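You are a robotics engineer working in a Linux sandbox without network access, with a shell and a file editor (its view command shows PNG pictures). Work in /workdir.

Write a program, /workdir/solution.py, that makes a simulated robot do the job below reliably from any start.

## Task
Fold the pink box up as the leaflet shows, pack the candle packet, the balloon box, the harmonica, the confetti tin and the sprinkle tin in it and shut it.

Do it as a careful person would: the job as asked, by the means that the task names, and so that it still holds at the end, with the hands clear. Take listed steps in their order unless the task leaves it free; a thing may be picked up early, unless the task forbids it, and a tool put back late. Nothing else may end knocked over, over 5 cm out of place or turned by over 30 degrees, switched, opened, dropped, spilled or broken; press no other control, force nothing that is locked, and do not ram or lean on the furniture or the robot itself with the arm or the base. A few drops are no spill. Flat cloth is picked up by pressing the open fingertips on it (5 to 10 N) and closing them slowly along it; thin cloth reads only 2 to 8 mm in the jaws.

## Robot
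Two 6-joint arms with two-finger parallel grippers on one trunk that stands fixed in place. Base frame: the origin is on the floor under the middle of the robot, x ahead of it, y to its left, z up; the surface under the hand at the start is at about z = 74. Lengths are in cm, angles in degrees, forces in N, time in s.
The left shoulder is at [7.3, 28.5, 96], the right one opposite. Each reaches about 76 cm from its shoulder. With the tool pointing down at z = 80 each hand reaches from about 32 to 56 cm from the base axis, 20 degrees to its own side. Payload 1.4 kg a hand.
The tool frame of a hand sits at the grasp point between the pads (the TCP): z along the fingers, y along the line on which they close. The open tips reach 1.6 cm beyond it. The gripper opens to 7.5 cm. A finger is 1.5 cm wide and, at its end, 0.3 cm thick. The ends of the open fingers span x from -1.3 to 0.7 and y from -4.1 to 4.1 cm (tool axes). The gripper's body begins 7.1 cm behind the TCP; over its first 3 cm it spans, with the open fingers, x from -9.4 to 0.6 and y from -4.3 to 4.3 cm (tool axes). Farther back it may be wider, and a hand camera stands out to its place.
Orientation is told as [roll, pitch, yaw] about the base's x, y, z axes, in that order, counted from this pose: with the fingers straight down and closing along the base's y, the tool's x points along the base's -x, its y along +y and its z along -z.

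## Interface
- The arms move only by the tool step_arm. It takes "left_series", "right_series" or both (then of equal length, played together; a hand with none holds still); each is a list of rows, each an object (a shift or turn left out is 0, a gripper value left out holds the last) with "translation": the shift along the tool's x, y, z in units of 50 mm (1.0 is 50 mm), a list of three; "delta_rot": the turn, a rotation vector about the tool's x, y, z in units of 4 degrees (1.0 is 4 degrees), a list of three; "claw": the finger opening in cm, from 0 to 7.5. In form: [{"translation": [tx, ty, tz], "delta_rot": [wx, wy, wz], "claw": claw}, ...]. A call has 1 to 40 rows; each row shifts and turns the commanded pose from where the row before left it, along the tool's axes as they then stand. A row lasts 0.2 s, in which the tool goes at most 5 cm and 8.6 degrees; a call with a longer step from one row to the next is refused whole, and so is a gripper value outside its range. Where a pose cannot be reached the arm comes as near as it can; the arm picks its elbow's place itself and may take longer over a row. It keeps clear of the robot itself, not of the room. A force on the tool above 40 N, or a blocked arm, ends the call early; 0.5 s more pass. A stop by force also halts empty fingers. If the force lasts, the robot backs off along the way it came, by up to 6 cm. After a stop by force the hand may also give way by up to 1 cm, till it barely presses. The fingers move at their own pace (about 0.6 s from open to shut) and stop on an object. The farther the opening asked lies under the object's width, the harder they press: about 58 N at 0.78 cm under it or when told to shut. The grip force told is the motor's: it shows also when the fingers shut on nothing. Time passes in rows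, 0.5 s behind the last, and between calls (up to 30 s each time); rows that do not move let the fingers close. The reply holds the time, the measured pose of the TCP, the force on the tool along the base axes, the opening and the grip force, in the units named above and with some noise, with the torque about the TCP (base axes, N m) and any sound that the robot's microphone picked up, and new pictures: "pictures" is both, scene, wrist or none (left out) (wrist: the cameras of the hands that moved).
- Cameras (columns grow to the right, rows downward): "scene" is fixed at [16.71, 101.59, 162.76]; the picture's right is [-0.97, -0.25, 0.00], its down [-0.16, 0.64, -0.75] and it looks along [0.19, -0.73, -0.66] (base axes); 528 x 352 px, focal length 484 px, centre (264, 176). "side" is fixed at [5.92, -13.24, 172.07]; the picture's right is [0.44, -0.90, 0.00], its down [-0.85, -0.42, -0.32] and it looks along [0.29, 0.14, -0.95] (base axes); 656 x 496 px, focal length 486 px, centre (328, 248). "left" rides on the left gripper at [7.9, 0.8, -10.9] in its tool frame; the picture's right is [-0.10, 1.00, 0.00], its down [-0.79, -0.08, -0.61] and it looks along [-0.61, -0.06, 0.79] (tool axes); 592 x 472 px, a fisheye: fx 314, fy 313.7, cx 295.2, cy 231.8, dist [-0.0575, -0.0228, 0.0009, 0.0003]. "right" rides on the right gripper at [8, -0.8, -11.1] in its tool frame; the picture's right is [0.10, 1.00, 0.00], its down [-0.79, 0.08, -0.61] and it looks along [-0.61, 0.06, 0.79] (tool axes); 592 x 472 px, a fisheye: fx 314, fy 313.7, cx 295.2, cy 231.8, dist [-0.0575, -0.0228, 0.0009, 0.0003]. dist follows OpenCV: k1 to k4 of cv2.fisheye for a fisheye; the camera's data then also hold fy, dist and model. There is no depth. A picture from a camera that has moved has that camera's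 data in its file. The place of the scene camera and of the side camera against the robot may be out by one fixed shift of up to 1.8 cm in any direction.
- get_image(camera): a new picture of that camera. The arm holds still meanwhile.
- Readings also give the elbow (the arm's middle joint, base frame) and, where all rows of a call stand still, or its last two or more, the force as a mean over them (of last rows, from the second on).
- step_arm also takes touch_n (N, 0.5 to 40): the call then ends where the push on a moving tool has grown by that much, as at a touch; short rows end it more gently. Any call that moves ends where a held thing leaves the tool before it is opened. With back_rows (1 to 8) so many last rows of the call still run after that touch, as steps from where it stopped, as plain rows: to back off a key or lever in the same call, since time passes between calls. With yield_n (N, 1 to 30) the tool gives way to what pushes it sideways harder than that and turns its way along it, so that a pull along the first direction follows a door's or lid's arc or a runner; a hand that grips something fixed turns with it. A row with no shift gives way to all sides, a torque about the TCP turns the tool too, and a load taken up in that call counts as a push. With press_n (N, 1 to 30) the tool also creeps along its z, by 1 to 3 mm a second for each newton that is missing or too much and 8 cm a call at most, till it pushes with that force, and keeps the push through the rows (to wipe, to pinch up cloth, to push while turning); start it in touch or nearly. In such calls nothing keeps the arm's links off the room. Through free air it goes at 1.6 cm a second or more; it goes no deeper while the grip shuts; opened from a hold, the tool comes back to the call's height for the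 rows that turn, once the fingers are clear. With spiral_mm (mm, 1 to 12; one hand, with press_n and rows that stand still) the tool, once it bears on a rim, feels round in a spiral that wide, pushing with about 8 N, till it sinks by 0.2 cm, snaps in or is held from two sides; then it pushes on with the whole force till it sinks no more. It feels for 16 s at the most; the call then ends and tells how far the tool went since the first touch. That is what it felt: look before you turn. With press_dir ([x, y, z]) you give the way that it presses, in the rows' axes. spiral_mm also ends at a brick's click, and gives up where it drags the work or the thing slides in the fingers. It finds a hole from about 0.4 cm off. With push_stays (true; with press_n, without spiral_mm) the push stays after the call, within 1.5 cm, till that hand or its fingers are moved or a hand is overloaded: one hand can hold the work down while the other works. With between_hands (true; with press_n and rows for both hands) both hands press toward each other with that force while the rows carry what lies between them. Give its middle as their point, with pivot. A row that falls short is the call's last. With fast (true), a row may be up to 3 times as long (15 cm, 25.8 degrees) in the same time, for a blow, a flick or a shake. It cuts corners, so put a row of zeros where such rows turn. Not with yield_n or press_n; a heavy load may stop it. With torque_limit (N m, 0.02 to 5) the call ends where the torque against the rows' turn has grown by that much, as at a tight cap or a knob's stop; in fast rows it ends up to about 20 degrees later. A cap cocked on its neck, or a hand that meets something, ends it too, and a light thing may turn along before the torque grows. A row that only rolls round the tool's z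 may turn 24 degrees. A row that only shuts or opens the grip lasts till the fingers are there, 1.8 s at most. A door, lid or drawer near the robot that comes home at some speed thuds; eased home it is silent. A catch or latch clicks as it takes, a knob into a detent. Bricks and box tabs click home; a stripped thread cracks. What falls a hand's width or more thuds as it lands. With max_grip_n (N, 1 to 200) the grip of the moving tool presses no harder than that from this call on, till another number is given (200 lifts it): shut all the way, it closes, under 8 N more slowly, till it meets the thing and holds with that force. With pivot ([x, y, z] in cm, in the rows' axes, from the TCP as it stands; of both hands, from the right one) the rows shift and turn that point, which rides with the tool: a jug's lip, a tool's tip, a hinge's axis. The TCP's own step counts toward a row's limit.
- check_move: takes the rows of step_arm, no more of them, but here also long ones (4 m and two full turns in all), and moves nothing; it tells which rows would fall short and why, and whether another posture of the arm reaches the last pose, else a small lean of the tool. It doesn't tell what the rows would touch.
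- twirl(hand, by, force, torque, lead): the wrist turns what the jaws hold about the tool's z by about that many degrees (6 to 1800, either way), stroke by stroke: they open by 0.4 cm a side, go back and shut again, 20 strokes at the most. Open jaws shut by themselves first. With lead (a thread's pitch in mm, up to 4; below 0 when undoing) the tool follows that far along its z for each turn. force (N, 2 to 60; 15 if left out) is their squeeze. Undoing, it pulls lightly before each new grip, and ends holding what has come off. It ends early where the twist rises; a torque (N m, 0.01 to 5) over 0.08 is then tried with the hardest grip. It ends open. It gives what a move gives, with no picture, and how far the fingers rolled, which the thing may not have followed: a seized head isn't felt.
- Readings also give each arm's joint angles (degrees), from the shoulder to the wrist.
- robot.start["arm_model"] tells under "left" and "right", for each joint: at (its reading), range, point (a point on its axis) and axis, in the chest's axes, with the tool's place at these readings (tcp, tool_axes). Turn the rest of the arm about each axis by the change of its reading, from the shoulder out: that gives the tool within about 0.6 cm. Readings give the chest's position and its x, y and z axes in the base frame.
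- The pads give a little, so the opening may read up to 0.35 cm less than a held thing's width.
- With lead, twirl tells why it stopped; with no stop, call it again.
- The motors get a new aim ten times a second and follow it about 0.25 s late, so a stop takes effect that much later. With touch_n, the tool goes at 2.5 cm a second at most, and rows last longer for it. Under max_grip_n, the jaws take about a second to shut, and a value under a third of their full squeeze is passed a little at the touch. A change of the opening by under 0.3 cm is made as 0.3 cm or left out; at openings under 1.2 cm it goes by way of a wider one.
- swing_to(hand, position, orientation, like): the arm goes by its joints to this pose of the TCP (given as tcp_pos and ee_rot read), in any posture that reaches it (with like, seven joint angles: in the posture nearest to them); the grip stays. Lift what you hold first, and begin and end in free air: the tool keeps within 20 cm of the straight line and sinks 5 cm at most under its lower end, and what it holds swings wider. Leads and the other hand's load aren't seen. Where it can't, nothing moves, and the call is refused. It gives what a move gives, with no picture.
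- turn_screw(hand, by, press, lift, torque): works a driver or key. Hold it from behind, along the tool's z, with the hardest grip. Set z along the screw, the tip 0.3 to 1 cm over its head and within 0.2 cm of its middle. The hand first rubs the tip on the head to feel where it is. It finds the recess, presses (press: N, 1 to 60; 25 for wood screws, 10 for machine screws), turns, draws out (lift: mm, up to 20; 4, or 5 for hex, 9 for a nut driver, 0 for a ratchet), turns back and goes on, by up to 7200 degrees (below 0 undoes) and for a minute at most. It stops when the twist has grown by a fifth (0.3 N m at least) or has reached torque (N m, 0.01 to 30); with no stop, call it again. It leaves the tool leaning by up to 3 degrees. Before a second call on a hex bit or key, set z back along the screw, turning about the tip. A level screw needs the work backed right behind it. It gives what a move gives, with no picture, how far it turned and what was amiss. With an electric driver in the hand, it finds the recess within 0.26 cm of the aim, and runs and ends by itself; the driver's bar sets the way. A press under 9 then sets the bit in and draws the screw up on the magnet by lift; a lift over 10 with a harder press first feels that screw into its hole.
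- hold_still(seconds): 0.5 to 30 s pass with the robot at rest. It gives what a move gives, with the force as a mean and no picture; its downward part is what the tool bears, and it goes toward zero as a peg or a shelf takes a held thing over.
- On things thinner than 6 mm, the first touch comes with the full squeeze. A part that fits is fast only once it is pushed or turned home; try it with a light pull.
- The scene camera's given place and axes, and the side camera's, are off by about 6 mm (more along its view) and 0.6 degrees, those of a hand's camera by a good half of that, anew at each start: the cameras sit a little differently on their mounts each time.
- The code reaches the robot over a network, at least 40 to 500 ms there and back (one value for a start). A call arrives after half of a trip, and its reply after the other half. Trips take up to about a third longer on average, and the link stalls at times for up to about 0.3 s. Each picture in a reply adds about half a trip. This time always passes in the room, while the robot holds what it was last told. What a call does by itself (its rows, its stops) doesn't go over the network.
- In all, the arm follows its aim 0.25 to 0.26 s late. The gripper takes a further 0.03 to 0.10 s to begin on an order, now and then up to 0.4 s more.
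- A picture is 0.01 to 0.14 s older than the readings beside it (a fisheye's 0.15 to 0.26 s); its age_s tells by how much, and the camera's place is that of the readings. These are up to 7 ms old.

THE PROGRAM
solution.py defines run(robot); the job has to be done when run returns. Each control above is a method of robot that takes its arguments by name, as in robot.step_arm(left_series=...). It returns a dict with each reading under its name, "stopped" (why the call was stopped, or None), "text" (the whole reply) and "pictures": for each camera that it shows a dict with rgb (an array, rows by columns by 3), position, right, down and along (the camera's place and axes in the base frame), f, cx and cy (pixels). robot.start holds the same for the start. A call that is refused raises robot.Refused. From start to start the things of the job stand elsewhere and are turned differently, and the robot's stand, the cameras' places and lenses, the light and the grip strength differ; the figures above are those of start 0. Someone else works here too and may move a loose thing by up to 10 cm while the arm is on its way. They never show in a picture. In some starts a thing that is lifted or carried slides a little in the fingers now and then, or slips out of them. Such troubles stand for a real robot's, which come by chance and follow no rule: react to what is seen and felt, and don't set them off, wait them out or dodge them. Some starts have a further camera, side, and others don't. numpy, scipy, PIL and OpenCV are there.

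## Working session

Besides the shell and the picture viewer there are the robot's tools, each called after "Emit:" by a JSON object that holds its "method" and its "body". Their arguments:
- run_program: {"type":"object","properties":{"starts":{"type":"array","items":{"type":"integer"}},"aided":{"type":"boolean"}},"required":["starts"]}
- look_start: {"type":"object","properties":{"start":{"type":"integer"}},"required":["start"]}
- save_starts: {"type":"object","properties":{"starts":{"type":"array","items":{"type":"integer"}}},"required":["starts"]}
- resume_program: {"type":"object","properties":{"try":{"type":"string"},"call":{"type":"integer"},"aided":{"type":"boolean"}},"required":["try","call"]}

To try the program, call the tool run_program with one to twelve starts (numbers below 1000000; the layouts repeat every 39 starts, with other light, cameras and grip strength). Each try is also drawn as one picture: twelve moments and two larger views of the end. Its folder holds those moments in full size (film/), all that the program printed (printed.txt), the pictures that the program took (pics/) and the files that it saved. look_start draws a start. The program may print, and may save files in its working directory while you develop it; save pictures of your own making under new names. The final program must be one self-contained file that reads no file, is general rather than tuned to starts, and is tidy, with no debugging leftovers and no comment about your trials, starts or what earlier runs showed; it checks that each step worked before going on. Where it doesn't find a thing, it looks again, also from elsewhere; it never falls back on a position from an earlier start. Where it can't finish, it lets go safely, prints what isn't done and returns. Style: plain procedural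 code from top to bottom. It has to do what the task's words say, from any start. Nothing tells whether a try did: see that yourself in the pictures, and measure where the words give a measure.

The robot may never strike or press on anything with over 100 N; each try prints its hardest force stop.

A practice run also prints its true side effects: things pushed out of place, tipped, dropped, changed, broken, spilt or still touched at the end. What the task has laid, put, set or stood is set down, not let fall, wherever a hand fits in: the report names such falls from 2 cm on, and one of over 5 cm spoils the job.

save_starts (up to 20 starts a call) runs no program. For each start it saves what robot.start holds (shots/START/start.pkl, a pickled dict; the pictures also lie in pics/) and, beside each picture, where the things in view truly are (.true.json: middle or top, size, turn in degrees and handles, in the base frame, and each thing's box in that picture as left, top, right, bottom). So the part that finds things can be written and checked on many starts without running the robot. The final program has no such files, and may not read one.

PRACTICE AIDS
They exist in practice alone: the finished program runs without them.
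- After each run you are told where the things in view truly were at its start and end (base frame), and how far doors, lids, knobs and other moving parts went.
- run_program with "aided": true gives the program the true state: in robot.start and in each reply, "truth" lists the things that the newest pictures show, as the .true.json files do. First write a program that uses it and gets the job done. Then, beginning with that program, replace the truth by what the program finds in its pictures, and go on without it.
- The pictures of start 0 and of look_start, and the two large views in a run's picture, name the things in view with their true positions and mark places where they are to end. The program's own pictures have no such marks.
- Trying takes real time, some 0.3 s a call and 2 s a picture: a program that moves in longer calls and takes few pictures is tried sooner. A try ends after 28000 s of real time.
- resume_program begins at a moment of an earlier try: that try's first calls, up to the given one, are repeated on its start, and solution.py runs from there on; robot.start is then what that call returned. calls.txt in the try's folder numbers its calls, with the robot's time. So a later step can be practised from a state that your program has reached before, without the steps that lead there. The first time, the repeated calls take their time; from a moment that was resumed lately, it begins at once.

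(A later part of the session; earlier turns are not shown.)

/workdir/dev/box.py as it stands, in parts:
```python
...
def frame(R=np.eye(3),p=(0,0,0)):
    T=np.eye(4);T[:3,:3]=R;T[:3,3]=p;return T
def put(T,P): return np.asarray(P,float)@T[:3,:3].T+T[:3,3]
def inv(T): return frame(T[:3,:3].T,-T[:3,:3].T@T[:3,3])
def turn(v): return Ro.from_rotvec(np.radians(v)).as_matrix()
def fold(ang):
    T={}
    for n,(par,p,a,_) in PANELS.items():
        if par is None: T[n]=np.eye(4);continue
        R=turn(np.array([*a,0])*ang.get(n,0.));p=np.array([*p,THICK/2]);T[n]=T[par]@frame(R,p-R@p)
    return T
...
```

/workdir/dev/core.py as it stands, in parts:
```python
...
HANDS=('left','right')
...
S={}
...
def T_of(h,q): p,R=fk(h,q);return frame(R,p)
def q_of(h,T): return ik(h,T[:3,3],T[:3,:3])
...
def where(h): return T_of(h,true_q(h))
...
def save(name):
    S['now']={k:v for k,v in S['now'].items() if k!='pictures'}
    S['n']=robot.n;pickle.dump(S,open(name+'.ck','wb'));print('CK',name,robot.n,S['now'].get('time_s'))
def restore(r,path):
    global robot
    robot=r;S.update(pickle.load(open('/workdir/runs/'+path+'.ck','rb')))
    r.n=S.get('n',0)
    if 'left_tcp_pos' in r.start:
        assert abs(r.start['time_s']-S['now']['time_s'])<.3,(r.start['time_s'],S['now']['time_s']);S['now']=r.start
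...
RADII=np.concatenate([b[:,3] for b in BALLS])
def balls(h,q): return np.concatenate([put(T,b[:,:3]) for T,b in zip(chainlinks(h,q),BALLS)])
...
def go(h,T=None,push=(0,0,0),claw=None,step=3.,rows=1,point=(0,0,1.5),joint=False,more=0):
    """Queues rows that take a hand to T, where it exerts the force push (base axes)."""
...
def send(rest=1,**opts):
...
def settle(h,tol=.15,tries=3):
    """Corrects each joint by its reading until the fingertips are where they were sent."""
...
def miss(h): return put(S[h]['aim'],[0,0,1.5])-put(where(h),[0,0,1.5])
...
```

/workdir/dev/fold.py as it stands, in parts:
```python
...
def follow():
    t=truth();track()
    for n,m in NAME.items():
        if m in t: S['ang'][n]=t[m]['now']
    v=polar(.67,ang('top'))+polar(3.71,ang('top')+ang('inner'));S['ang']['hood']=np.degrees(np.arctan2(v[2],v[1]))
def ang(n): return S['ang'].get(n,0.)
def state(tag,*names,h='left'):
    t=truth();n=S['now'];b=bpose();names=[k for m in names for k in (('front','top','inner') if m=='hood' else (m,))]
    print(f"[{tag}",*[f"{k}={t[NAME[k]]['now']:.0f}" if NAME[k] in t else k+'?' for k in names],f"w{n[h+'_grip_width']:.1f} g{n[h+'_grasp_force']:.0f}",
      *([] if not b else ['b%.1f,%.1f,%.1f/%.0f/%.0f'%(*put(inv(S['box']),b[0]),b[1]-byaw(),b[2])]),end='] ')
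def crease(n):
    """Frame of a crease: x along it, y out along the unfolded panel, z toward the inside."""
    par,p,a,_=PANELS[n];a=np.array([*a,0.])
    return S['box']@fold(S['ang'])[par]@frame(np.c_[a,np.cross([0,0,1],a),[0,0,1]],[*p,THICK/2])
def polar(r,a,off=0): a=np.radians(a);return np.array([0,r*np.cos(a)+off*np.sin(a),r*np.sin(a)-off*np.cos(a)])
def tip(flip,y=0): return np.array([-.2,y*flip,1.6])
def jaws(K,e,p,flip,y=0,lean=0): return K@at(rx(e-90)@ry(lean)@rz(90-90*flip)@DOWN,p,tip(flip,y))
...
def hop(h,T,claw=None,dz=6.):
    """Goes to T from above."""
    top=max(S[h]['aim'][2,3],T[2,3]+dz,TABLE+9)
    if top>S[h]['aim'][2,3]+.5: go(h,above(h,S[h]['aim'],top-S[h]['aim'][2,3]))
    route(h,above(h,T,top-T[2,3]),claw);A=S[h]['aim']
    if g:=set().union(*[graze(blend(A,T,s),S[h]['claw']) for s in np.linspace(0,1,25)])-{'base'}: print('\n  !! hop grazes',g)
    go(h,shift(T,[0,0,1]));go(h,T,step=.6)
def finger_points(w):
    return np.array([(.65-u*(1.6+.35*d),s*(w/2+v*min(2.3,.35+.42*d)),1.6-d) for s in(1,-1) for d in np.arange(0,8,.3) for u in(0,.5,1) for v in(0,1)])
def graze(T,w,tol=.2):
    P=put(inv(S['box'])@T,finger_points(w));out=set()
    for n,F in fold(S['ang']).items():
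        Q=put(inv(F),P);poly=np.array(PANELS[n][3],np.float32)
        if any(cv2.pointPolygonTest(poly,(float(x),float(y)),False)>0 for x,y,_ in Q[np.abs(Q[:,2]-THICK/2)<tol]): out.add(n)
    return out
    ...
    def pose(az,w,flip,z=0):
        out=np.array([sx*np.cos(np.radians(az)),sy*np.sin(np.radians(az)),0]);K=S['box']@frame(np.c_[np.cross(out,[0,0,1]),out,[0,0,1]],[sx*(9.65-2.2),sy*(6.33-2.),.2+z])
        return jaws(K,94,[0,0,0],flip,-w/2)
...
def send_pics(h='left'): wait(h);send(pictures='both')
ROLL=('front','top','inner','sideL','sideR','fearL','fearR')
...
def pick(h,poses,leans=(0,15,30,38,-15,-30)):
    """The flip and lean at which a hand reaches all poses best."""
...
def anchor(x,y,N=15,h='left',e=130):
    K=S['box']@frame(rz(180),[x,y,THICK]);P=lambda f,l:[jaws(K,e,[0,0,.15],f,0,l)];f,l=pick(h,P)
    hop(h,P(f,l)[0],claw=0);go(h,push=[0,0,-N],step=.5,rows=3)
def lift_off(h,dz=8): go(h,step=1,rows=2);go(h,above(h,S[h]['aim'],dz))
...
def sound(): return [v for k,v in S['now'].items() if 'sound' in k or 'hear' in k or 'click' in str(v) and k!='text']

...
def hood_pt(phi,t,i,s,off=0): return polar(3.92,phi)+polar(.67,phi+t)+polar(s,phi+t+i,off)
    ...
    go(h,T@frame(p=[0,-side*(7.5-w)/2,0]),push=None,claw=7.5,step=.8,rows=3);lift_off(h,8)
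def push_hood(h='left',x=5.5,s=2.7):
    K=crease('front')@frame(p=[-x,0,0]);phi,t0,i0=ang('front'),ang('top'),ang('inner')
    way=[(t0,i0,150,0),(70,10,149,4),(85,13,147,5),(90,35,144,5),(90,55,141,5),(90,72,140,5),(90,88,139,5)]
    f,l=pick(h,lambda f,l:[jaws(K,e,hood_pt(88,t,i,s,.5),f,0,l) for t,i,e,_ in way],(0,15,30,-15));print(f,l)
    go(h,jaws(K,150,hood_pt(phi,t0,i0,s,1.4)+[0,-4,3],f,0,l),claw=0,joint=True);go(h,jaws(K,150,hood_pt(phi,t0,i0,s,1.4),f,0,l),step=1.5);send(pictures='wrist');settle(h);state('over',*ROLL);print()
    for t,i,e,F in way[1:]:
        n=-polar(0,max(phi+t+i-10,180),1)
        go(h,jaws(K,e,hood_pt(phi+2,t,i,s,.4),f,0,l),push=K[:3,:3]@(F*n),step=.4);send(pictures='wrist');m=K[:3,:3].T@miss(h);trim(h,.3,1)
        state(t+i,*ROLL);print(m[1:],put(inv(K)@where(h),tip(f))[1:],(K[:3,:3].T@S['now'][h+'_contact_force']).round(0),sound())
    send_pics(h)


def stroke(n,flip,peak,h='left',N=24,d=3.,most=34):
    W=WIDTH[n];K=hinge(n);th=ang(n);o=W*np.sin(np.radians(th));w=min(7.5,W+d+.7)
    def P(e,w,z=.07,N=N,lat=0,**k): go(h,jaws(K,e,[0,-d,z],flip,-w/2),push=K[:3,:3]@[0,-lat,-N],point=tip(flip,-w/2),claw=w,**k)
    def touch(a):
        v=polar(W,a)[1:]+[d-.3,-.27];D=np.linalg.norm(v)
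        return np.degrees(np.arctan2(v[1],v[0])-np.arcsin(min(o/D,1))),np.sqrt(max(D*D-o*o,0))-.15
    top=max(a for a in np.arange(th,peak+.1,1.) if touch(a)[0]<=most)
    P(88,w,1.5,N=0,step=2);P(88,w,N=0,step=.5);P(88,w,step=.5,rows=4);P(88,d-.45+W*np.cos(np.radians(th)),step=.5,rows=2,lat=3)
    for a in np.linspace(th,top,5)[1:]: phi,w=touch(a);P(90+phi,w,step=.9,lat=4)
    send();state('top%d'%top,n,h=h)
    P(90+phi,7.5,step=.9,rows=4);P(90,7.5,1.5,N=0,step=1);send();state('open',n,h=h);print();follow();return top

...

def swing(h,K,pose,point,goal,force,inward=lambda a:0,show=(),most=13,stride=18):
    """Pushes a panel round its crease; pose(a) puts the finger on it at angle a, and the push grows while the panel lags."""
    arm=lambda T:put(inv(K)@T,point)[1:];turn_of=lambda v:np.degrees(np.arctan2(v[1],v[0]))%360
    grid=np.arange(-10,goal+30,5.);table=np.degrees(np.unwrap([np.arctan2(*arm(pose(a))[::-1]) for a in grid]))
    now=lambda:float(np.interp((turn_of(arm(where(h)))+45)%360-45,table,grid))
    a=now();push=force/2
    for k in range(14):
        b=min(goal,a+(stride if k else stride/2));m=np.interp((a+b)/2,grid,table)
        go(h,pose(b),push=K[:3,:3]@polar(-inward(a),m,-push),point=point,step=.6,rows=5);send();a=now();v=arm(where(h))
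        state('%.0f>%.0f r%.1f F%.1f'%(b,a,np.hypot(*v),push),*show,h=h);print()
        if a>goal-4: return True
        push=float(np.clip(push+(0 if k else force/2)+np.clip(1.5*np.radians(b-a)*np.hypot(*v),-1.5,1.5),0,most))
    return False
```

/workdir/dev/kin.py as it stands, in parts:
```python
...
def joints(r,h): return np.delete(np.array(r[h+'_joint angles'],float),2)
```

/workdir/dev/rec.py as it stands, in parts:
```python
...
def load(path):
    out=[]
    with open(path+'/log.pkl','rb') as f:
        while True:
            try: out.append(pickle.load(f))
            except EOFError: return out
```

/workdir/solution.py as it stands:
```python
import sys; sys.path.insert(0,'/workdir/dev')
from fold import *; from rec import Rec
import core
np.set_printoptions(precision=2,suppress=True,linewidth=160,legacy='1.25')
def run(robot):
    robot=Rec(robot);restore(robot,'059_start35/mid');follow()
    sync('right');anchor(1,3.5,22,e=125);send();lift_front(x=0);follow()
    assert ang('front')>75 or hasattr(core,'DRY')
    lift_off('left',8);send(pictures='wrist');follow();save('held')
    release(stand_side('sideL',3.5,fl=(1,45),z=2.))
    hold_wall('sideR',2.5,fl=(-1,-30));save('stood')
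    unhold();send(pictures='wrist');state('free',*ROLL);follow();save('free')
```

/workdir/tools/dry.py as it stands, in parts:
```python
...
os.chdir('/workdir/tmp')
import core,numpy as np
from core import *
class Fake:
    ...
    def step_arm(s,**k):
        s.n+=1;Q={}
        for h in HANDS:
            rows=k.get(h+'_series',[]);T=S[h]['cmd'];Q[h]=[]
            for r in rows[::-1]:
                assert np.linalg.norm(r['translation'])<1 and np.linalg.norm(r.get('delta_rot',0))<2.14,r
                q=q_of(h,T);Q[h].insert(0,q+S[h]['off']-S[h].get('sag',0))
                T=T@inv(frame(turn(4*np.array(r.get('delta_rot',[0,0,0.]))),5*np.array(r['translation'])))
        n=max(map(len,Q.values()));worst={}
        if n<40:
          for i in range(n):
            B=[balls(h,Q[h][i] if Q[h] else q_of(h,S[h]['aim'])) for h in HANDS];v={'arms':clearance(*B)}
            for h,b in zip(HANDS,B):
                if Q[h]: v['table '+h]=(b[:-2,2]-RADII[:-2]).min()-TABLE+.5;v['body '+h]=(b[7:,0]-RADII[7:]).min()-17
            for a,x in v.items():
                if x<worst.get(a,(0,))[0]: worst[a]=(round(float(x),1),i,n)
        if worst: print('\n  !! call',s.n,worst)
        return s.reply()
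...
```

Emit:
{"method": "resume_program", "body": {"try": "059_start35", "call": 192, "aided": true}}

```text
start 35: the program crashed; ended at 609 s after 7 calls; force stops 0; side effects: bd box is still touched; bd box inner is still touched; bd box right back ear is still touched; picture: runs/067_start35/film.png
truly, at the start (base frame, cm): pink box middle [40.7, 4.7, 74.1], turned 14.0 degrees; candle packet middle [32.0, -19.2, 74.8], turned -130.0 degrees; pink box inside top [40.6, 4.9, 74.3], turned 14.0 degrees; balloon box middle [42.7, -21.8, 74.9], turned 4.0 degrees; harmonica middle [38.5, -31.6, 74.8], turned -1.0 degrees; confetti tin middle [59.4, -16.5, 74.8], turned 159.0 degrees; sprinkle tin middle [50.8, -19.1, 74.9], turned -72.0 degrees; pink box left side middle [29.4, 1.9, 74.1], turned to 0.0 degrees (shut 90.0, open 0.0); pink box left back ear middle [27.4, 10.2, 74.1], turned to 0.0 degrees (shut 90.0, open 0.0); pink box left front ear middle [31.6, -6.6, 74.1], turned to 0.0 degrees (shut 90.0, open 0.0); pink box back wall middle [38.6, 13.1, 74.1], turned to -0.0 degrees (shut 90.0, open 0.0); pink box front wall middle [42.8, -3.7, 74.1], turned to -0.0 degrees (shut 90.0, open 0.0); pink box left lid wing middle [26.2, 18.6, 74.1], turned to 0.0 degrees (shut 90.0, open 0.0); pink box wall top middle [43.3, -5.9, 74.1], turned to -0.0 degrees (shut 90.0, open 0.0); pink box inner wall middle [43.9, -8.1, 74.1], turned to 0.0 degrees (shut 90.0, open 0.0); pink box lid middle [36.6, 20.9, 74.1], turned to -0.0 degrees (shut 90.0, open 0.0)
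truly, at the end (base frame, cm): pink box middle [40.9, 15.8, 74.2], turned 1.0 degrees; candle packet middle [32.0, -19.2, 74.8], turned -130.0 degrees; pink box inside top [40.9, 16.0, 74.3], turned 1.0 degrees; balloon box middle [42.7, -21.8, 74.9], turned 4.0 degrees; harmonica middle [38.5, -31.6, 74.8], turned -1.0 degrees; confetti tin middle [59.4, -16.5, 74.8], turned 159.0 degrees; sprinkle tin middle [50.8, -19.1, 74.9], turned -72.0 degrees; pink box inner wall middle [41.2, 4.3, 77.1], turned to 1.4 degrees (shut 90.0, open 0.0); pink box wall top middle [41.1, 5.2, 75.0], turned to 58.0 degrees (shut 90.0, open 0.0); pink box front wall middle [41.1, 7.2, 74.5], turned to 7.7 degrees (shut 90.0, open 0.0); pink box back wall middle [40.7, 24.5, 74.2], turned to 0.1 degrees (shut 90.0, open 0.0); pink box left front ear middle [32.1, 8.1, 77.0], turned to 60.1 degrees (shut 90.0, open 0.0); pink box right back ear middle [50.0, 23.7, 76.8], turned to 52.8 degrees (shut 90.0, open 0.0); pink box left back ear middle [31.7, 22.9, 76.9], turned to 66.0 degrees (shut 90.0, open 0.0); pink box right front ear middle [50.3, 8.2, 76.9], turned to 50.7 degrees (shut 90.0, open 0.0); pink box right side middle [51.7, 16.1, 75.8], turned to 55.0 degrees (shut 90.0, open 0.0)
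truly, parts that move: pink box left side turns from 90 (shut) to 0 (open) degrees: 0 at the start, 0 to 89 on the way, 56.4 at the end; pink box left back ear turns from 90 (shut) to 0 (open) degrees: 0 at the start, 0 to 66 on the way, 66 at the end; pink box left front ear turns from 90 (shut) to 0 (open) degrees: 0 at the start, 0 to 60.2 on the way, 60.1 at the end; pink box back wall turns from 90 (shut) to 0 (open) degrees: -0 at the start, -0.1 to 0.1 on the way, 0.1 at the end; pink box front wall turns from 90 (shut) to 0 (open) degrees: -0 at the start, -0 to 7.7 on the way, 7.7 at the end; pink box left lid wing turns from 90 (shut) to 0 (open) degrees: 0 at the start, 0 to 0.1 on the way, 0.1 at the end; pink box wall top turns from 90 (shut) to 0 (open) degrees: -0 at the start, -0 to 58.2 on the way, 58 at the end; pink box inner wall turns from 90 (shut) to 0 (open) degrees: 0 at the start, 0 to 1.4 on the way, 1.4 at the end
[push front=0 top=58 inner=1 sideL? sideR=55 fearL=60 fearR=51 w7.5 g0 b0.5,0.3,0.1/-0/0] [ 0.27 -0.31] [ 5. -1.]
[15>15 r4.3 F2.5 front=7 top=58 inner=1 sideL? sideR=55 fearL=60 fearR=51 w7.5 g0 b0.5,0.3,0.1/-0/0] 
STOP stopped in row 6 (right hand): the arm was blocked (hand on something outsi []
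Traceback (most recent call last):
  File "solution.py", line 7, in run
    sync('right');anchor(1,3.5,22,e=125);send();lift_front(x=0);follow()
                                                ~~~~~~~~~~^^^^^
  File "/workdir/dev/fold.py", line 185, in lift_front
    swing(h,K,lambda a:jaws(K,58+a/4,polar(4.2,a)+polar(dz,58+a/4),f,3.75,l),tip(f,3.75),82,5,lambda a:4+a/20,ROLL)
    ~~~~~^^^^^^^^^^^^^^^^^^^^^^^^^^^^^^^^^^^^^^^^^^^^^^^^^^^^^^^^^^^^^^^^^^^^^^^^^^^^^^^^^^^^^^^^^^^^^^^^^^^^^^^^^^
  File "/workdir/dev/fold.py", line 286, in swing
    go(h,pose(b),push=K[:3,:3]@polar(-inward(a),m,-push),point=point,step=.6,rows=5);send();a=now();v=arm(where(h))
                                                                                     ~~~~^^
  File "/workdir/dev/core.py", line 199, in send
    if STRICT: raise RuntimeError('stopped')
               ^^^^^^^^^^^^^^^^^^^^^^^^^^^^^
RuntimeError: stopped
```

```bash
cd /workdir; cat > tmp/t.py <<'E'
import sys; sys.path.insert(0,'/workdir/dev')
from fold import *; import rec,glob,os
np.set_printoptions(precision=1,suppress=True,linewidth=160,legacy='1.25')
def scan(run,ck,upto=14):
    L=rec.load('/workdir/runs/'+run);s=pickle.load(open('/workdir/runs/'+ck+'.ck','rb'));C={h:s[h]['cmd'] for h in HANDS}
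    for n,a,r in L[1:upto]:
        if n=='swing_to': C[a['hand']]=frame(rot(a['orientation']),a['position'])
        if n!='step_arm': continue
        for h in HANDS:
            for x in a.get(h+'_series') or []: C[h]=C[h]@frame(turn(4*np.array(x.get('delta_rot',[0,0,0.]))),5*np.array(x['translation']))
        def cl(ql,qr):
            A,B=balls('left',ql),balls('right',qr);D=np.linalg.norm(A[:,None]-B[None],axis=2)-RADII[:,None]-RADII[None]
            return '%.1f(%d,%d)'%(D.min(),*np.unravel_index(D.argmin(),D.shape))+' arm%.1f'%min(D[:10].min(),D[:,:10].min())
        ql,qr=q_of('left',C['left']),q_of('right',C['right']);jl,jr=joints(r,'left'),joints(r,'right')
        if cl(jl,jr)[1]=='.': print(run[:3],'cc',cl(ql,qr),'| ac',cl(jl,qr),'| aa',cl(jl,jr),qr-jr,'F',np.array(r['right_contact_force']),(r['stopped'] or '')[:20])
scan('067_start35','059_start35/mid');scan('063_start35','059_start35/mid');scan('050_start35','049_start35/creased',13)
E
python tmp/t.py | cut -c1-170
```

```text
063 cc 7.2(16,21) arm9.2 | ac 5.8(16,20) arm9.5 | aa 8.7(16,15) arm11.5 [ 2.6  0.7 -2.  -5.2 -5.8  3. ] F [ 0.4 -8.9  2. ] 
050 cc 7.7(16,21) arm9.7 | ac 5.3(16,21) arm10.4 | aa 9.2(16,20) arm12.4 [ 1.6  0.6 -2.6 -6.5 -2.6  1. ] F [-1.4 -6.7  0.5] 
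050 cc 5.0(16,21) arm5.6 | ac 3.6(16,20) arm6.4 | aa 5.8(16,15) arm7.8 [ 1.6  1.3 -1.7 -6.3 -3.4  2. ] F [-1.1 -7.4  2.3] 
050 cc 3.6(16,21) arm5.1 | ac 2.7(16,20) arm6.0 | aa 4.9(16,13) arm7.4 [ 1.7  1.5 -0.8 -9.3 -4.9  2.1] F [-2.9 -8.1  4.9] 
050 cc 7.6(16,7) arm7.6 | ac 6.7(16,7) arm6.7 | aa 4.3(16,13) arm7.2 [-0.5  8.9  5.   8.7 -2.4 -1.3] F [-1.5 -0.6 22.5] 
050 cc 6.2(21,7) arm6.2 | ac 5.8(21,7) arm5.8 | aa 2.8(16,7) arm2.8 [-0.4  8.8  5.2  8.4 -2.3 -1.4] F [-2.1 -1.2 23.3] 
050 cc 6.8(21,7) arm6.8 | ac 5.4(21,7) arm5.4 | aa 3.6(18,7) arm3.6 [-0.4  8.8  5.2  8.4 -2.3 -1.4] F [-2.  -1.2 23.9] 
```

```bash
cd /workdir; python - <<'E'
from PIL import Image
import glob
f=sorted(glob.glob('runs/067_start35/film/*'))[-1];print(Image.open(f).size)
im=Image.open('runs/067_start35/film.png');print(im.size)
w,h=im.size
im.crop((0,int(h*.58),w,h)).save('tmp/a.png')
E
```

```text
(640, 400)
(1280, 1000)
```

View /workdir/tmp/a.png

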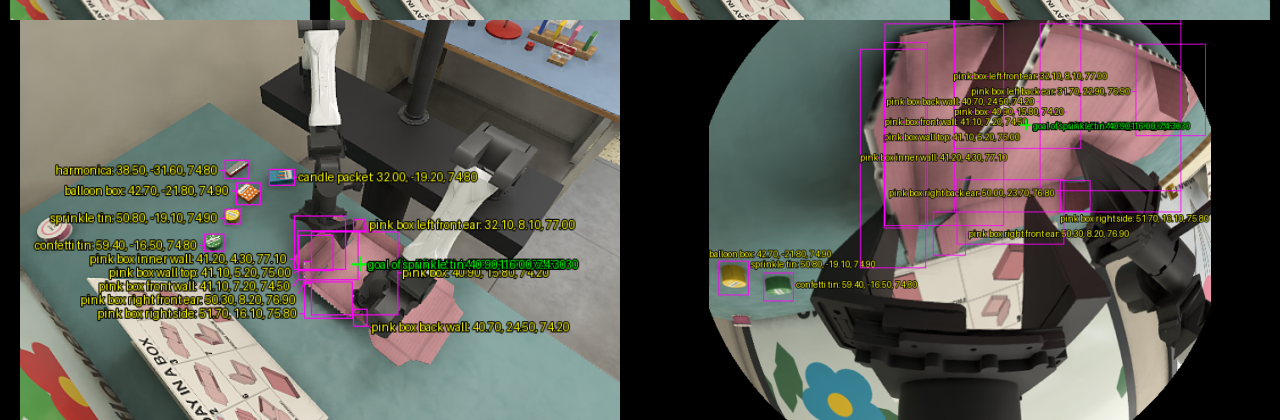

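```bash
cd /workdir; python - <<'E'
s=open('dev/fold.py').read()
s=s.replace("""def graze(T,w,tol=.2):
    P=put(inv(S['box'])@T,finger_points(w));out=set()""","""BODY=np.array([(x,y,z) for x in np.linspace(-9.4,.6,11) for y in np.linspace(-4.3,4.3,7) for z in(-7.1,-8.5,-10)]+[(8+x,y,-11.3+z) for x in(-2,0,2) for y in(-2.5,0,2.5) for z in(-2,0,1.5)])
def graze(T,w,tol=.2):
    P=put(inv(S['box'])@T,BODY if w is None else finger_points(w));out=set()""")
s=s.replace("f,l=pick(h,P)\n    hop(h,P(f,l)[0],claw=0)","f,l=pick(h,P,(20,30))\n    hop(h,P(f,l)[0],claw=0)")
open('dev/fold.py','w').write(s)
s=open('tools/dry.py').read()
s=s.replace("        if worst:","        for h in HANDS:\n            if g:=set().union(*[fold_.graze(T_of(h,q),None,.6) for q in Q[h][::2]+Q[h][-1:]]): worst['body '+h]=g\n        if worst:").replace("import core,","import fold as fold_,core,")
open('tools/dry.py','w').write(s)
E
python tools/dry.py 2>&1 | grep -E '!!|Error|line'; sed -i 's/anchor(1,3.5,22,e=125)/anchor(0,4.5,22,e=118)/' solution.py; echo; python tools/dry.py 2>&1 | grep -E '!!|Error|line'
```

```text
  !! hop grazes {'bearL'}
  !! call 22 {'table left': (-1.6, 2, 15), 'body left': {'back', 'lid', 'bearR'}}

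  !! hop grazes {'bearL'}
  !! call 22 {'table left': (-1.6, 2, 15), 'body left': {'lid', 'bearR', 'back'}}
```

Emit:
{"method": "resume_program", "body": {"try": "059_start35", "call": 192, "aided": true}}

```text
start 35: the program ran to its end; ended at 660 s after 30 calls; force stops 0; side effects: bd box is still touched; bd box front is still touched; bd box inner is still touched; picture: runs/068_start35/film.png
truly, at the start (base frame, cm): pink box middle [40.7, 4.7, 74.1], turned 14.0 degrees; candle packet middle [32.0, -19.2, 74.8], turned -130.0 degrees; pink box inside top [40.6, 4.9, 74.3], turned 14.0 degrees; balloon box middle [42.7, -21.8, 74.9], turned 4.0 degrees; harmonica middle [38.5, -31.6, 74.8], turned -1.0 degrees; confetti tin middle [59.4, -16.5, 74.8], turned 159.0 degrees; sprinkle tin middle [50.8, -19.1, 74.9], turned -72.0 degrees; pink box left side middle [29.4, 1.9, 74.1], turned to 0.0 degrees (shut 90.0, open 0.0); pink box left back ear middle [27.4, 10.2, 74.1], turned to 0.0 degrees (shut 90.0, open 0.0); pink box left front ear middle [31.6, -6.6, 74.1], turned to 0.0 degrees (shut 90.0, open 0.0); pink box back wall middle [38.6, 13.1, 74.1], turned to -0.0 degrees (shut 90.0, open 0.0); pink box front wall middle [42.8, -3.7, 74.1], turned to -0.0 degrees (shut 90.0, open 0.0); pink box left lid wing middle [26.2, 18.6, 74.1], turned to 0.0 degrees (shut 90.0, open 0.0); pink box wall top middle [43.3, -5.9, 74.1], turned to -0.0 degrees (shut 90.0, open 0.0); pink box inner wall middle [43.9, -8.1, 74.1], turned to 0.0 degrees (shut 90.0, open 0.0); pink box lid middle [36.6, 20.9, 74.1], turned to -0.0 degrees (shut 90.0, open 0.0)
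truly, at the end (base frame, cm): pink box middle [40.8, 15.7, 74.1], turned 2.0 degrees; candle packet middle [32.0, -19.2, 74.8], turned -130.0 degrees; pink box inside top [40.8, 15.9, 74.3], turned 2.0 degrees; balloon box middle [42.7, -21.8, 74.9], turned 4.0 degrees; harmonica middle [38.5, -31.6, 74.8], turned -1.0 degrees; confetti tin middle [59.4, -16.5, 74.8], turned 159.0 degrees; sprinkle tin middle [50.8, -19.1, 74.9], turned -72.0 degrees; pink box front wall middle [41.0, 8.9, 76.1], turned to 85.9 degrees (shut 90.0, open 0.0); pink box wall top middle [41.0, 9.0, 78.3], turned to 50.8 degrees (shut 90.0, open 0.0); pink box inner wall middle [41.0, 10.7, 79.8], turned to 2.1 degrees (shut 90.0, open 0.0); pink box left front ear middle [33.3, 9.2, 76.6], turned to 92.6 degrees (shut 90.0, open 0.0); pink box right side middle [50.9, 16.1, 76.1], turned to 76.4 degrees (shut 90.0, open 0.0); pink box right front ear middle [48.8, 9.8, 76.6], turned to 92.5 degrees (shut 90.0, open 0.0); pink box right back ear middle [48.8, 23.5, 76.5], turned to 56.9 degrees (shut 90.0, open 0.0); pink box left side middle [30.7, 15.3, 76.1], turned to 76.4 degrees (shut 90.0, open 0.0); pink box back wall middle [40.5, 24.3, 74.2], turned to 0.0 degrees (shut 90.0, open 0.0)
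truly, parts that move: pink box left side turns from 90 (shut) to 0 (open) degrees: 0 at the start, 0 to 92.3 on the way, 76.4 at the end; pink box left back ear turns from 90 (shut) to 0 (open) degrees: 0 at the start, 0 to 69 on the way, 59.5 at the end; pink box left front ear turns from 90 (shut) to 0 (open) degrees: 0 at the start, 0 to 107.3 on the way, 92.6 at the end; pink box back wall turns from 90 (shut) to 0 (open) degrees: -0 at the start, -0.1 to -0 on the way, 0 at the end; pink box front wall turns from 90 (shut) to 0 (open) degrees: -0 at the start, -0 to 90.3 on the way, 85.9 at the end; pink box left lid wing turns from 90 (shut) to 0 (open) degrees: 0 at the start, 0 to 0.1 on the way, 0.1 at the end; pink box wall top turns from 90 (shut) to 0 (open) degrees: -0 at the start, -0 to 60.7 on the way, 50.8 at the end; pink box inner wall turns from 90 (shut) to 0 (open) degrees: 0 at the start, -0.4 to 2.1 on the way, 2.1 at the end
[push front=2 top=57 inner=1 sideL=56 sideR? fearL=60 fearR=51 w7.5 g0 b0.4,0.4,0.1/1/0] [ 0.39 -0.44] [ 6. -0.]
[17>17 r4.2 F2.5 front=9 top=57 inner=1 sideL=56 sideR? fearL=60 fearR=51 w7.5 g0 b0.4,0.4,0.1/1/0] 
[35>38 r4.3 F5.0 front=27 top=61 inner=1 sideL=56 sideR? fearL=60 fearR=51 w7.5 g0 b0.4,0.4,0.1/1/0] 
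[56>75 r4.6 F4.7 front=64 top=61 inner=0 sideL=54 sideR? fearL=82 fearR=83 w7.5 g0 b0.4,0.4,0.1/1/0] 
[82>68 r4.4 F3.2 front=56 top=61 inner=0 sideL=54 sideR? fearL=75 fearR=75 w7.5 g0 b0.4,0.4,0.1/1/0] 
[82>71 r4.5 F4.7 front=59 top=61 inner=0 sideL=54 sideR? fearL=78 fearR=78 w7.5 g0 b0.4,0.5,0.1/1/0] 
[82>98 r4.9 F5.9 front=87 top=56 inner=-0 sideL=55 sideR? fearL=107 fearR=107 w7.5 g0 b0.4,0.5,0.1/1/0] 
[back front=41 top=55 inner=-0 sideL=54 sideR? fearL=60 fearR=57 w7.5 g0 b0.4,0.5,0.1/1/0] [-0.09  0.08] [-0.  1.]
[a front=41 top=55 inner=-0 sideL=54 sideR? fearL=60 fearR=57 w7.5 g0 b0.4,0.5,0.1/1/0] [ 0.04 -0.07] [ 2. -0.]
[b front=60 top=50 inner=-0 sideL=54 sideR? fearL=73 fearR=74 w7.5 g0 b0.4,0.5,0.1/1/0] [ 0.44 -0.59] [5. 1.]
[c front=84 top=46 inner=-0 sideL=54 sideR? fearL=97 fearR=97 w6.5 g2 b0.4,0.5,0.1/1/0] [ 0.9  -0.75] [6. 1.]
[d front=90 top=44 inner=-0 sideL=54 sideR? fearL=106 fearR=106 w5.4 g2 b0.4,0.5,0.1/1/0] [ 0.37 -0.57] [8. 4.]
[e front=89 top=43 inner=-0 sideL=54 sideR? fearL=104 fearR=104 w5.4 g2 b0.4,0.5,0.1/1/0] [ 0.41 -0.5 ] [4. 3.]
[hold front=86 top=51 inner=1 sideL=54 sideR? fearL=104 fearR=104 w5.4 g2 b0.4,0.5,0.1/1/0] [-0.31  0.77] [ 0. 20.]
CK held 210 629.2
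1 45

  !! hop grazes {'bearL'}
[stood front=86 top=51 inner=1 sideL=92 sideR=54 fearL=89 fearR=103 w3.8 g1 b0.4,0.4,0.1/1/0] 
[free front=86 top=51 inner=1 sideL=76 sideR=54 fearL=93 fearR=103 w4.0 g0 b0.4,0.4,0.1/1/0] 
-1 -30
[stood front=86 top=51 inner=1 sideL=76 sideR=88 fearL=93 fearR=89 bearR=57 w4.3 g0 b0.4,0.4,0.1/1/0] 
CK stood 221 656.6
[free front=86 top=51 inner=2 sideL=76 sideR=76 fearL=93 fearR=92 w7.5 g0 b0.4,0.4,0.1/1/0] CK free 222 660.3
```

```bash
cd /workdir
python - <<'E'
s=open('dev/fold.py').read()
a=s.index("def push_hood");b=s.index("def stroke")
s=s[:a]+'''def push_hood(h='left',x=5.5,s=2.7):
    K=crease('front')@frame(p=[-x,0,0]);t0=ang('top');C=K@frame(p=polar(3.92,89))
    spot=lambda a:hood_pt(89,min(a,90),max(0,a-90),s,.35)
    E=lambda a:np.interp(a,(50,90,180),(152,146,139))
    f,l=pick(h,lambda f,l:[jaws(K,E(a),spot(a),f,0,l) for a in(50,90,130,175)],(0,15,30,-15));print(f,l)
    edge=hood_pt(ang('front'),t0,0,3.8);first=edge+polar(-1.4,152)+polar(0,152,1.1)
    go(h,jaws(K,152,first+[0,-3,4],f,0,l),claw=0,joint=True);go(h,jaws(K,152,first+[0,0,1],f,0,l),step=1.5);send(pictures='wrist');settle(h);state('over',*ROLL);print()
    def P(tag,e,p,F):
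        go(h,jaws(K,e,p,f,0,l),push=K[:3,:3]@F,step=.4,rows=4);send(pictures='wrist');state(tag,*ROLL)
        print((K[:3,:3].T@miss(h))[1:],put(inv(K)@where(h),tip(f))[1:],(K[:3,:3].T@S['now'][h+'_contact_force']).round(0)[1:],sound())
    P('touch',152,first,[0,0,0])
    for a,F in((70,3),(85,5),(100,6),(120,6),(140,6),(160,6),(178,6)): P(a,E(a),spot(a),polar(0,max(89+a-10,180),-F))
    send_pics(h)


'''+s[b:]
open('dev/fold.py','w').write(s)
E
cat > solution.py <<'E'
import sys; sys.path.insert(0,'/workdir/dev')
from fold import *; from rec import Rec
import core
np.set_printoptions(precision=2,suppress=True,linewidth=160,legacy='1.25')
def run(robot):
    robot=Rec(robot);restore(robot,'068_start35/free');follow()
    push_hood();save('rolled')
E
python tools/dry.py 2>&1 | grep -E '!!|Error|line|^-?1 '
```

```text
-1 -15
  !! call 5 {'body left': {'sideR'}}
  !! call 6 {'body left': {'sideR'}}
  !! call 7 {'body left': {'sideR'}}
  !! call 8 {'body left': {'sideR'}}
  !! call 9 {'body left': {'sideR'}}
  !! call 10 {'body left': {'sideR'}}
```

```bash
cd /workdir; sed -i 's/for a in(50,90,130,175)\],(0,15,30,-15))/for a in(50,90,130,175)],(-3,))/; s/def push_hood(h=.left.,x=5.5/def push_hood(h="left",x=6./; s/(152,146,139))/(152,144,134))/' dev/fold.py; python tools/dry.py 2>&1 | grep -E '!!|Error|line|^-?1 '
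```

```text
!! room left (0.5666763777764545, -1, -3)
-1 -3
  !! call 1 {'arms': (-0.1, 9, 24)}
  !! call 7 {'body left': {'sideR'}}
  !! call 9 {'arms': (-0.3, 3, 5)}
  !! call 10 {'arms': (-0.3, 0, 2)}
```

```bash
cd /workdir; sed -i 's/(152,144,134))/(152,145,139))/; s/first+\[0,-3,4\]/first+[0,-5,3]/' dev/fold.py; python tools/dry.py 2>&1 | grep -E '!!|Error|line|^-?1 '
```

```text
-1 -3
  !! call 6 {'body left': {'sideR'}}
  !! call 7 {'body left': {'sideR'}}
  !! call 8 {'body left': {'sideR'}}
```

Emit:
{"method": "resume_program", "body": {"try": "068_start35", "call": 222, "aided": true}}

```text
start 35: the program ran to its end; ended at 682 s after 11 calls; force stops 0; side effects: bd box is still touched; bd box front is still touched; bd box inner is still touched; picture: runs/069_start35/film.png
truly, at the start (base frame, cm): pink box middle [40.7, 4.7, 74.1], turned 14.0 degrees; candle packet middle [32.0, -19.2, 74.8], turned -130.0 degrees; pink box inside top [40.6, 4.9, 74.3], turned 14.0 degrees; balloon box middle [42.7, -21.8, 74.9], turned 4.0 degrees; harmonica middle [38.5, -31.6, 74.8], turned -1.0 degrees; confetti tin middle [59.4, -16.5, 74.8], turned 159.0 degrees; sprinkle tin middle [50.8, -19.1, 74.9], turned -72.0 degrees; pink box left side middle [29.4, 1.9, 74.1], turned to 0.0 degrees (shut 90.0, open 0.0); pink box left back ear middle [27.4, 10.2, 74.1], turned to 0.0 degrees (shut 90.0, open 0.0); pink box left front ear middle [31.6, -6.6, 74.1], turned to 0.0 degrees (shut 90.0, open 0.0); pink box back wall middle [38.6, 13.1, 74.1], turned to -0.0 degrees (shut 90.0, open 0.0); pink box front wall middle [42.8, -3.7, 74.1], turned to -0.0 degrees (shut 90.0, open 0.0); pink box left lid wing middle [26.2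, 18.6, 74.1], turned to 0.0 degrees (shut 90.0, open 0.0); pink box wall top middle [43.3, -5.9, 74.1], turned to -0.0 degrees (shut 90.0, open 0.0); pink box inner wall middle [43.9, -8.1, 74.1], turned to 0.0 degrees (shut 90.0, open 0.0); pink box lid middle [36.6, 20.9, 74.1], turned to -0.0 degrees (shut 90.0, open 0.0)
truly, at the end (base frame, cm): pink box middle [40.8, 15.7, 74.1], turned 2.0 degrees; candle packet middle [32.0, -19.2, 74.8], turned -130.0 degrees; pink box inside top [40.8, 15.8, 74.3], turned 2.0 degrees; balloon box middle [42.7, -21.8, 74.9], turned 4.0 degrees; harmonica middle [38.5, -31.6, 74.8], turned -1.0 degrees; confetti tin middle [59.4, -16.5, 74.8], turned 159.0 degrees; sprinkle tin middle [50.8, -19.1, 74.9], turned -72.0 degrees; pink box front wall middle [41.1, 8.9, 76.1], turned to 85.8 degrees (shut 90.0, open 0.0); pink box inner wall middle [41.0, 11.1, 79.1], turned to 12.3 degrees (shut 90.0, open 0.0); pink box wall top middle [41.0, 9.0, 78.2], turned to 62.1 degrees (shut 90.0, open 0.0); pink box left front ear middle [33.4, 9.2, 76.5], turned to 93.5 degrees (shut 90.0, open 0.0); pink box right side middle [50.8, 16.0, 76.1], turned to 80.1 degrees (shut 90.0, open 0.0); pink box left side middle [30.8, 15.3, 76.1], turned to 80.1 degrees (shut 90.0, open 0.0); pink box back wall middle [40.5, 24.3, 74.2], turned to 0.0 degrees (shut 90.0, open 0.0); pink box left back ear middle [32.4, 22.8, 76.4], turned to 59.5 degrees (shut 90.0, open 0.0); pink box right back ear middle [48.7, 23.5, 76.4], turned to 56.8 degrees (shut 90.0, open 0.0)
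truly, parts that move: pink box left side turns from 90 (shut) to 0 (open) degrees: 0 at the start, 0 to 92.3 on the way, 80.1 at the end; pink box left back ear turns from 90 (shut) to 0 (open) degrees: 0 at the start, 0 to 69 on the way, 59.5 at the end; pink box left front ear turns from 90 (shut) to 0 (open) degrees: 0 at the start, 0 to 107.3 on the way, 93.5 at the end; pink box back wall turns from 90 (shut) to 0 (open) degrees: -0 at the start, -0.1 to -0 on the way, 0 at the end; pink box front wall turns from 90 (shut) to 0 (open) degrees: -0 at the start, -0 to 90.3 on the way, 85.8 at the end; pink box left lid wing turns from 90 (shut) to 0 (open) degrees: 0 at the start, 0 to 0.1 on the way, 0.1 at the end; pink box wall top turns from 90 (shut) to 0 (open) degrees: -0 at the start, -0 to 62.1 on the way, 62.1 at the end; pink box inner wall turns from 90 (shut) to 0 (open) degrees: 0 at the start, -0.4 to 18.3 on the way, 12.3 at the end
-1 -3
[over front=86 top=51 inner=2 sideL=76 sideR=76 fearL=93 fearR=92 w0.0 g35 b0.4,0.4,0.1/1/0] 
[touch front=86 top=51 inner=2 sideL=76 sideR=76 fearL=93 fearR=92 w0.0 g36 b0.4,0.4,0.1/1/0] [-0.08 -0.04] [-1.14  7.33] [-0.  0.] []
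[70 front=88 top=51 inner=11 sideL=77 sideR=77 fearL=95 fearR=95 w0.0 g35 b0.4,0.4,0.1/1/0] [-0.84 -0.46] [-2.11  5.92] [2. 4.] []
[85 front=88 top=52 inner=18 sideL=78 sideR=78 fearL=96 fearR=96 w0.0 g36 b0.4,0.4,0.1/1/0] [-0.62 -0.61] [-2.63  5.23] [1. 6.] []
[100 front=88 top=54 inner=18 sideL=78 sideR=78 fearL=96 fearR=96 w0.0 g36 b0.4,0.4,0.1/1/0] [-0.72 -1.27] [-2.6   5.13] [0. 8.] []
[120 front=86 top=57 inner=17 sideL=79 sideR=79 fearL=94 fearR=94 w0.0 g35 b0.4,0.4,0.1/1/0] [-0.82 -2.09] [-2.31  5.02] [-2. 10.] []
[140 front=86 top=59 inner=15 sideL=79 sideR=79 fearL=94 fearR=94 w0.0 g36 b0.4,0.4,0.1/1/0] [-1.48 -2.49] [-1.15  4.61] [-3. 10.] []
[160 front=86 top=61 inner=15 sideL=80 sideR=80 fearL=94 fearR=93 w0.0 g35 b0.4,0.4,0.1/1/0] [-1.7  -2.77] [-0.18  4.31] [-3.  7.] []
[178 front=86 top=62 inner=12 sideL=80 sideR=80 fearL=93 fearR=93 w0.0 g36 b0.4,0.4,0.1/1/0] [-2.37 -2.79] [1.29 4.06] [-1.  3.] []
CK rolled 233 682.2
```

```bash
cd /workdir; python - <<'E'
s=open('dev/fold.py').read()
a=s.index("def push_hood");b=s.index("def stroke")
s=s[:a]+'''def push_hood(h='left',x=6.,f=-1,l=-3):
    K=crease('front')@frame(p=np.array([-x,-.15,4.1]));E=lambda a:np.interp(a,(130,180,265),(152,145,139))
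    spot=lambda a:polar(np.interp(a,(130,170),(3.3,2.9)),a)
    go(h,jaws(K,152,spot(110)+[0,-5,4],f,0,l),claw=0,joint=True);go(h,jaws(K,152,spot(118)+[0,0,1.3],f,0,l),step=1.5);send(pictures='wrist');settle(h)
    go(h,jaws(K,152,spot(125),f,0,l),step=.5);send()
    swing(h,K,lambda a:jaws(K,E(a),spot(a),f,0,l),tip(f),255,5,lambda a:max(10,165-a),ROLL,stride=16)
    send_pics(h)


'''+s[b:]
s=s.replace("82,5,lambda a:4+a/20,ROLL)","82,4.5,lambda a:45+a/6,ROLL)")
a=s.index("def swing(")
s=s[:a]+'''def swing(h,K,pose,point,goal,force,skew=lambda a:0,show=(),most=14,stride=18):
    """Pushes a panel round its crease; pose(a) puts the finger on it at angle a, and the push grows while the panel lags."""
    arm=lambda T:put(inv(K)@T,point)[1:]
    grid=np.arange(goal-160,goal+40,5.);table=np.unwrap([np.arctan2(*arm(pose(a))[::-1]) for a in grid]);mid=table[20]
    now=lambda:float(np.interp((np.arctan2(*arm(where(h))[::-1])-mid+np.pi)%(2*np.pi)-np.pi+mid,table,grid))
    a=now();push=force/2
    for k in range(18):
        b=min(goal,a+(stride if k else stride/2));m=np.degrees(np.interp((a+b)/2,grid,table))
        go(h,pose(b),push=K[:3,:3]@polar(-push*np.tan(np.radians(skew(a))),m,-push),point=point,step=.6,rows=4);send(pictures='wrist');a=now();v=arm(where(h))
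        state('%.0f>%.0f r%.1f F%.1f'%(b,a,np.hypot(*v),push),*show,h=h);print(sound())
        if a>goal-4: return True
        push=float(np.clip(push+(0 if k else force/2)+np.clip(1.5*np.radians(b-a)*np.hypot(*v),-.7,1.3),0,most))
    return False
'''
open('dev/fold.py','w').write(s)
E
python tools/dry.py 2>&1 | grep -E '!!|Error|line|^-?1 '
```

```text
  !! call 9 {'body left': {'sideR'}}
  !! call 10 {'body left': {'sideR'}}
  !! call 11 {'body left': {'sideR'}}
```

Emit:
{"method": "resume_program", "body": {"try": "068_start35", "call": 222, "aided": true}}

```text
start 35: the program ran to its end; ended at 694 s after 18 calls; force stops 0; side effects: bd box is still touched; bd box front is still touched; bd box inner is still touched; bd box right side is still touched; picture: runs/070_start35/film.png
truly, at the start (base frame, cm): pink box middle [40.7, 4.7, 74.1], turned 14.0 degrees; candle packet middle [32.0, -19.2, 74.8], turned -130.0 degrees; pink box inside top [40.6, 4.9, 74.3], turned 14.0 degrees; balloon box middle [42.7, -21.8, 74.9], turned 4.0 degrees; harmonica middle [38.5, -31.6, 74.8], turned -1.0 degrees; confetti tin middle [59.4, -16.5, 74.8], turned 159.0 degrees; sprinkle tin middle [50.8, -19.1, 74.9], turned -72.0 degrees; pink box left side middle [29.4, 1.9, 74.1], turned to 0.0 degrees (shut 90.0, open 0.0); pink box left back ear middle [27.4, 10.2, 74.1], turned to 0.0 degrees (shut 90.0, open 0.0); pink box left front ear middle [31.6, -6.6, 74.1], turned to 0.0 degrees (shut 90.0, open 0.0); pink box back wall middle [38.6, 13.1, 74.1], turned to -0.0 degrees (shut 90.0, open 0.0); pink box front wall middle [42.8, -3.7, 74.1], turned to -0.0 degrees (shut 90.0, open 0.0); pink box left lid wing middle [26.2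, 18.6, 74.1], turned to 0.0 degrees (shut 90.0, open 0.0); pink box wall top middle [43.3, -5.9, 74.1], turned to -0.0 degrees (shut 90.0, open 0.0); pink box inner wall middle [43.9, -8.1, 74.1], turned to 0.0 degrees (shut 90.0, open 0.0); pink box lid middle [36.6, 20.9, 74.1], turned to -0.0 degrees (shut 90.0, open 0.0)
truly, at the end (base frame, cm): pink box middle [41.0, 15.1, 74.1], turned -1.0 degrees; candle packet middle [32.0, -19.2, 74.8], turned -130.0 degrees; pink box inside top [41.0, 15.2, 74.3], turned -1.0 degrees; balloon box middle [42.7, -21.8, 74.9], turned 4.0 degrees; harmonica middle [38.5, -31.6, 74.8], turned -1.0 degrees; confetti tin middle [59.4, -16.5, 74.8], turned 159.0 degrees; sprinkle tin middle [50.8, -19.1, 74.9], turned -72.0 degrees; pink box inner wall middle [41.0, 10.1, 76.6], turned to 60.2 degrees (shut 90.0, open 0.0); pink box front wall middle [40.9, 8.3, 76.1], turned to 87.1 degrees (shut 90.0, open 0.0); pink box wall top middle [40.9, 8.6, 78.1], turned to 84.9 degrees (shut 90.0, open 0.0); pink box right side middle [50.7, 14.9, 76.1], turned to 88.4 degrees (shut 90.0, open 0.0); pink box left front ear middle [33.7, 8.8, 76.2], turned to 89.2 degrees (shut 90.0, open 0.0); pink box left side middle [31.3, 15.2, 76.1], turned to 88.4 degrees (shut 90.0, open 0.0); pink box right back ear middle [49.0, 22.5, 76.1], turned to 56.8 degrees (shut 90.0, open 0.0); pink box back wall middle [41.2, 23.7, 74.2], turned to 0.0 degrees (shut 90.0, open 0.0); pink box left back ear middle [33.4, 22.6, 76.1], turned to 59.5 degrees (shut 90.0, open 0.0)
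truly, parts that move: pink box left side turns from 90 (shut) to 0 (open) degrees: 0 at the start, 0 to 88.4 on the way, 88.4 at the end; pink box left back ear turns from 90 (shut) to 0 (open) degrees: 0 at the start, 0 to 59.5 on the way, 59.5 at the end; pink box left front ear turns from 90 (shut) to 0 (open) degrees: 0 at the start, 0 to 94.6 on the way, 89.2 at the end; pink box back wall turns from 90 (shut) to 0 (open) degrees: -0 at the start, -0 to -0 on the way, 0 at the end; pink box front wall turns from 90 (shut) to 0 (open) degrees: -0 at the start, -0 to 87.1 on the way, 87.1 at the end; pink box left lid wing turns from 90 (shut) to 0 (open) degrees: 0 at the start, 0 to 0 on the way, 0 at the end; pink box wall top turns from 90 (shut) to 0 (open) degrees: -0 at the start, -0 to 85.2 on the way, 84.9 at the end; pink box inner wall turns from 90 (shut) to 0 (open) degrees: 0 at the start, 0 to 60.2 on the way, 60.2 at the end
[132>135 r3.2 F2.5 front=86 top=51 inner=10 sideL=77 sideR=77 fearL=93 fearR=93 w0.0 g35 b0.4,0.4,0.1/1/0] []
[151>150 r3.2 F4.7 front=87 top=52 inner=16 sideL=77 sideR=77 fearL=94 fearR=94 w0.0 g36 b0.4,0.4,0.1/1/0] []
[166>155 r3.1 F4.9 front=87 top=54 inner=19 sideL=78 sideR=78 fearL=94 fearR=94 w0.0 g36 b0.4,0.4,0.1/1/0] []
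[171>159 r3.1 F5.7 front=86 top=57 inner=18 sideL=79 sideR=79 fearL=94 fearR=94 w0.0 g35 b0.4,0.4,0.1/1/0] []
[175>164 r3.1 F6.8 front=86 top=60 inner=20 sideL=80 sideR=80 fearL=95 fearR=94 w0.0 g35 b0.4,0.4,0.1/1/0] []
[180>174 r3.0 F7.6 front=86 top=61 inner=29 sideL=81 sideR=81 fearL=94 fearR=94 w0.0 g36 b0.4,0.4,0.1/1/0] []
[190>180 r3.0 F8.1 front=86 top=62 inner=34 sideL=82 sideR=82 fearL=94 fearR=94 w0.0 g35 b0.4,0.4,0.1/1/0] []
[196>186 r3.0 F8.9 front=86 top=64 inner=39 sideL=83 sideR=83 fearL=94 fearR=93 w0.0 g35 b0.4,0.4,0.1/1/0] []
[202>215 r3.1 F9.7 front=86 top=82 inner=50 sideL=87 sideR=87 fearL=89 fearR? w0.0 g36 b0.4,0.4,0.1/1/0] []
[231>216 r2.7 F9.0 front=86 top=82 inner=50 sideL=88 sideR=87 fearL=89 fearR? w0.0 g36 b0.4,0.4,0.1/1/0] []
[232>218 r2.6 F10.0 front=86 top=83 inner=49 sideL=88 sideR=88 fearL=89 fearR? w0.0 g36 b0.4,0.3,0.1/1/0] []
[234>219 r2.6 F11.0 front=86 top=84 inner=49 sideL=88 sideR=88 fearL=89 fearR? w0.0 g36 b0.4,0.3,0.1/1/0] []
[235>223 r2.4 F12.0 front=87 top=84 inner=50 sideL=88 sideR=88 fearL=89 fearR? w0.0 g36 b0.5,0.2,0.1/-0/0] []
[239>230 r2.1 F12.8 front=87 top=85 inner=52 sideL=88 sideR=88 fearL=89 fearR? w0.0 g36 b0.5,0.1,0.1/-0/0] []
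[246>252 r1.7 F13.3 front=87 top=85 inner=60 sideL=88 sideR=88 fearL=89 fearR? w0.0 g35 b0.6,-0.2,0.1/-2/0] []
CK rolled 240 694.0
```

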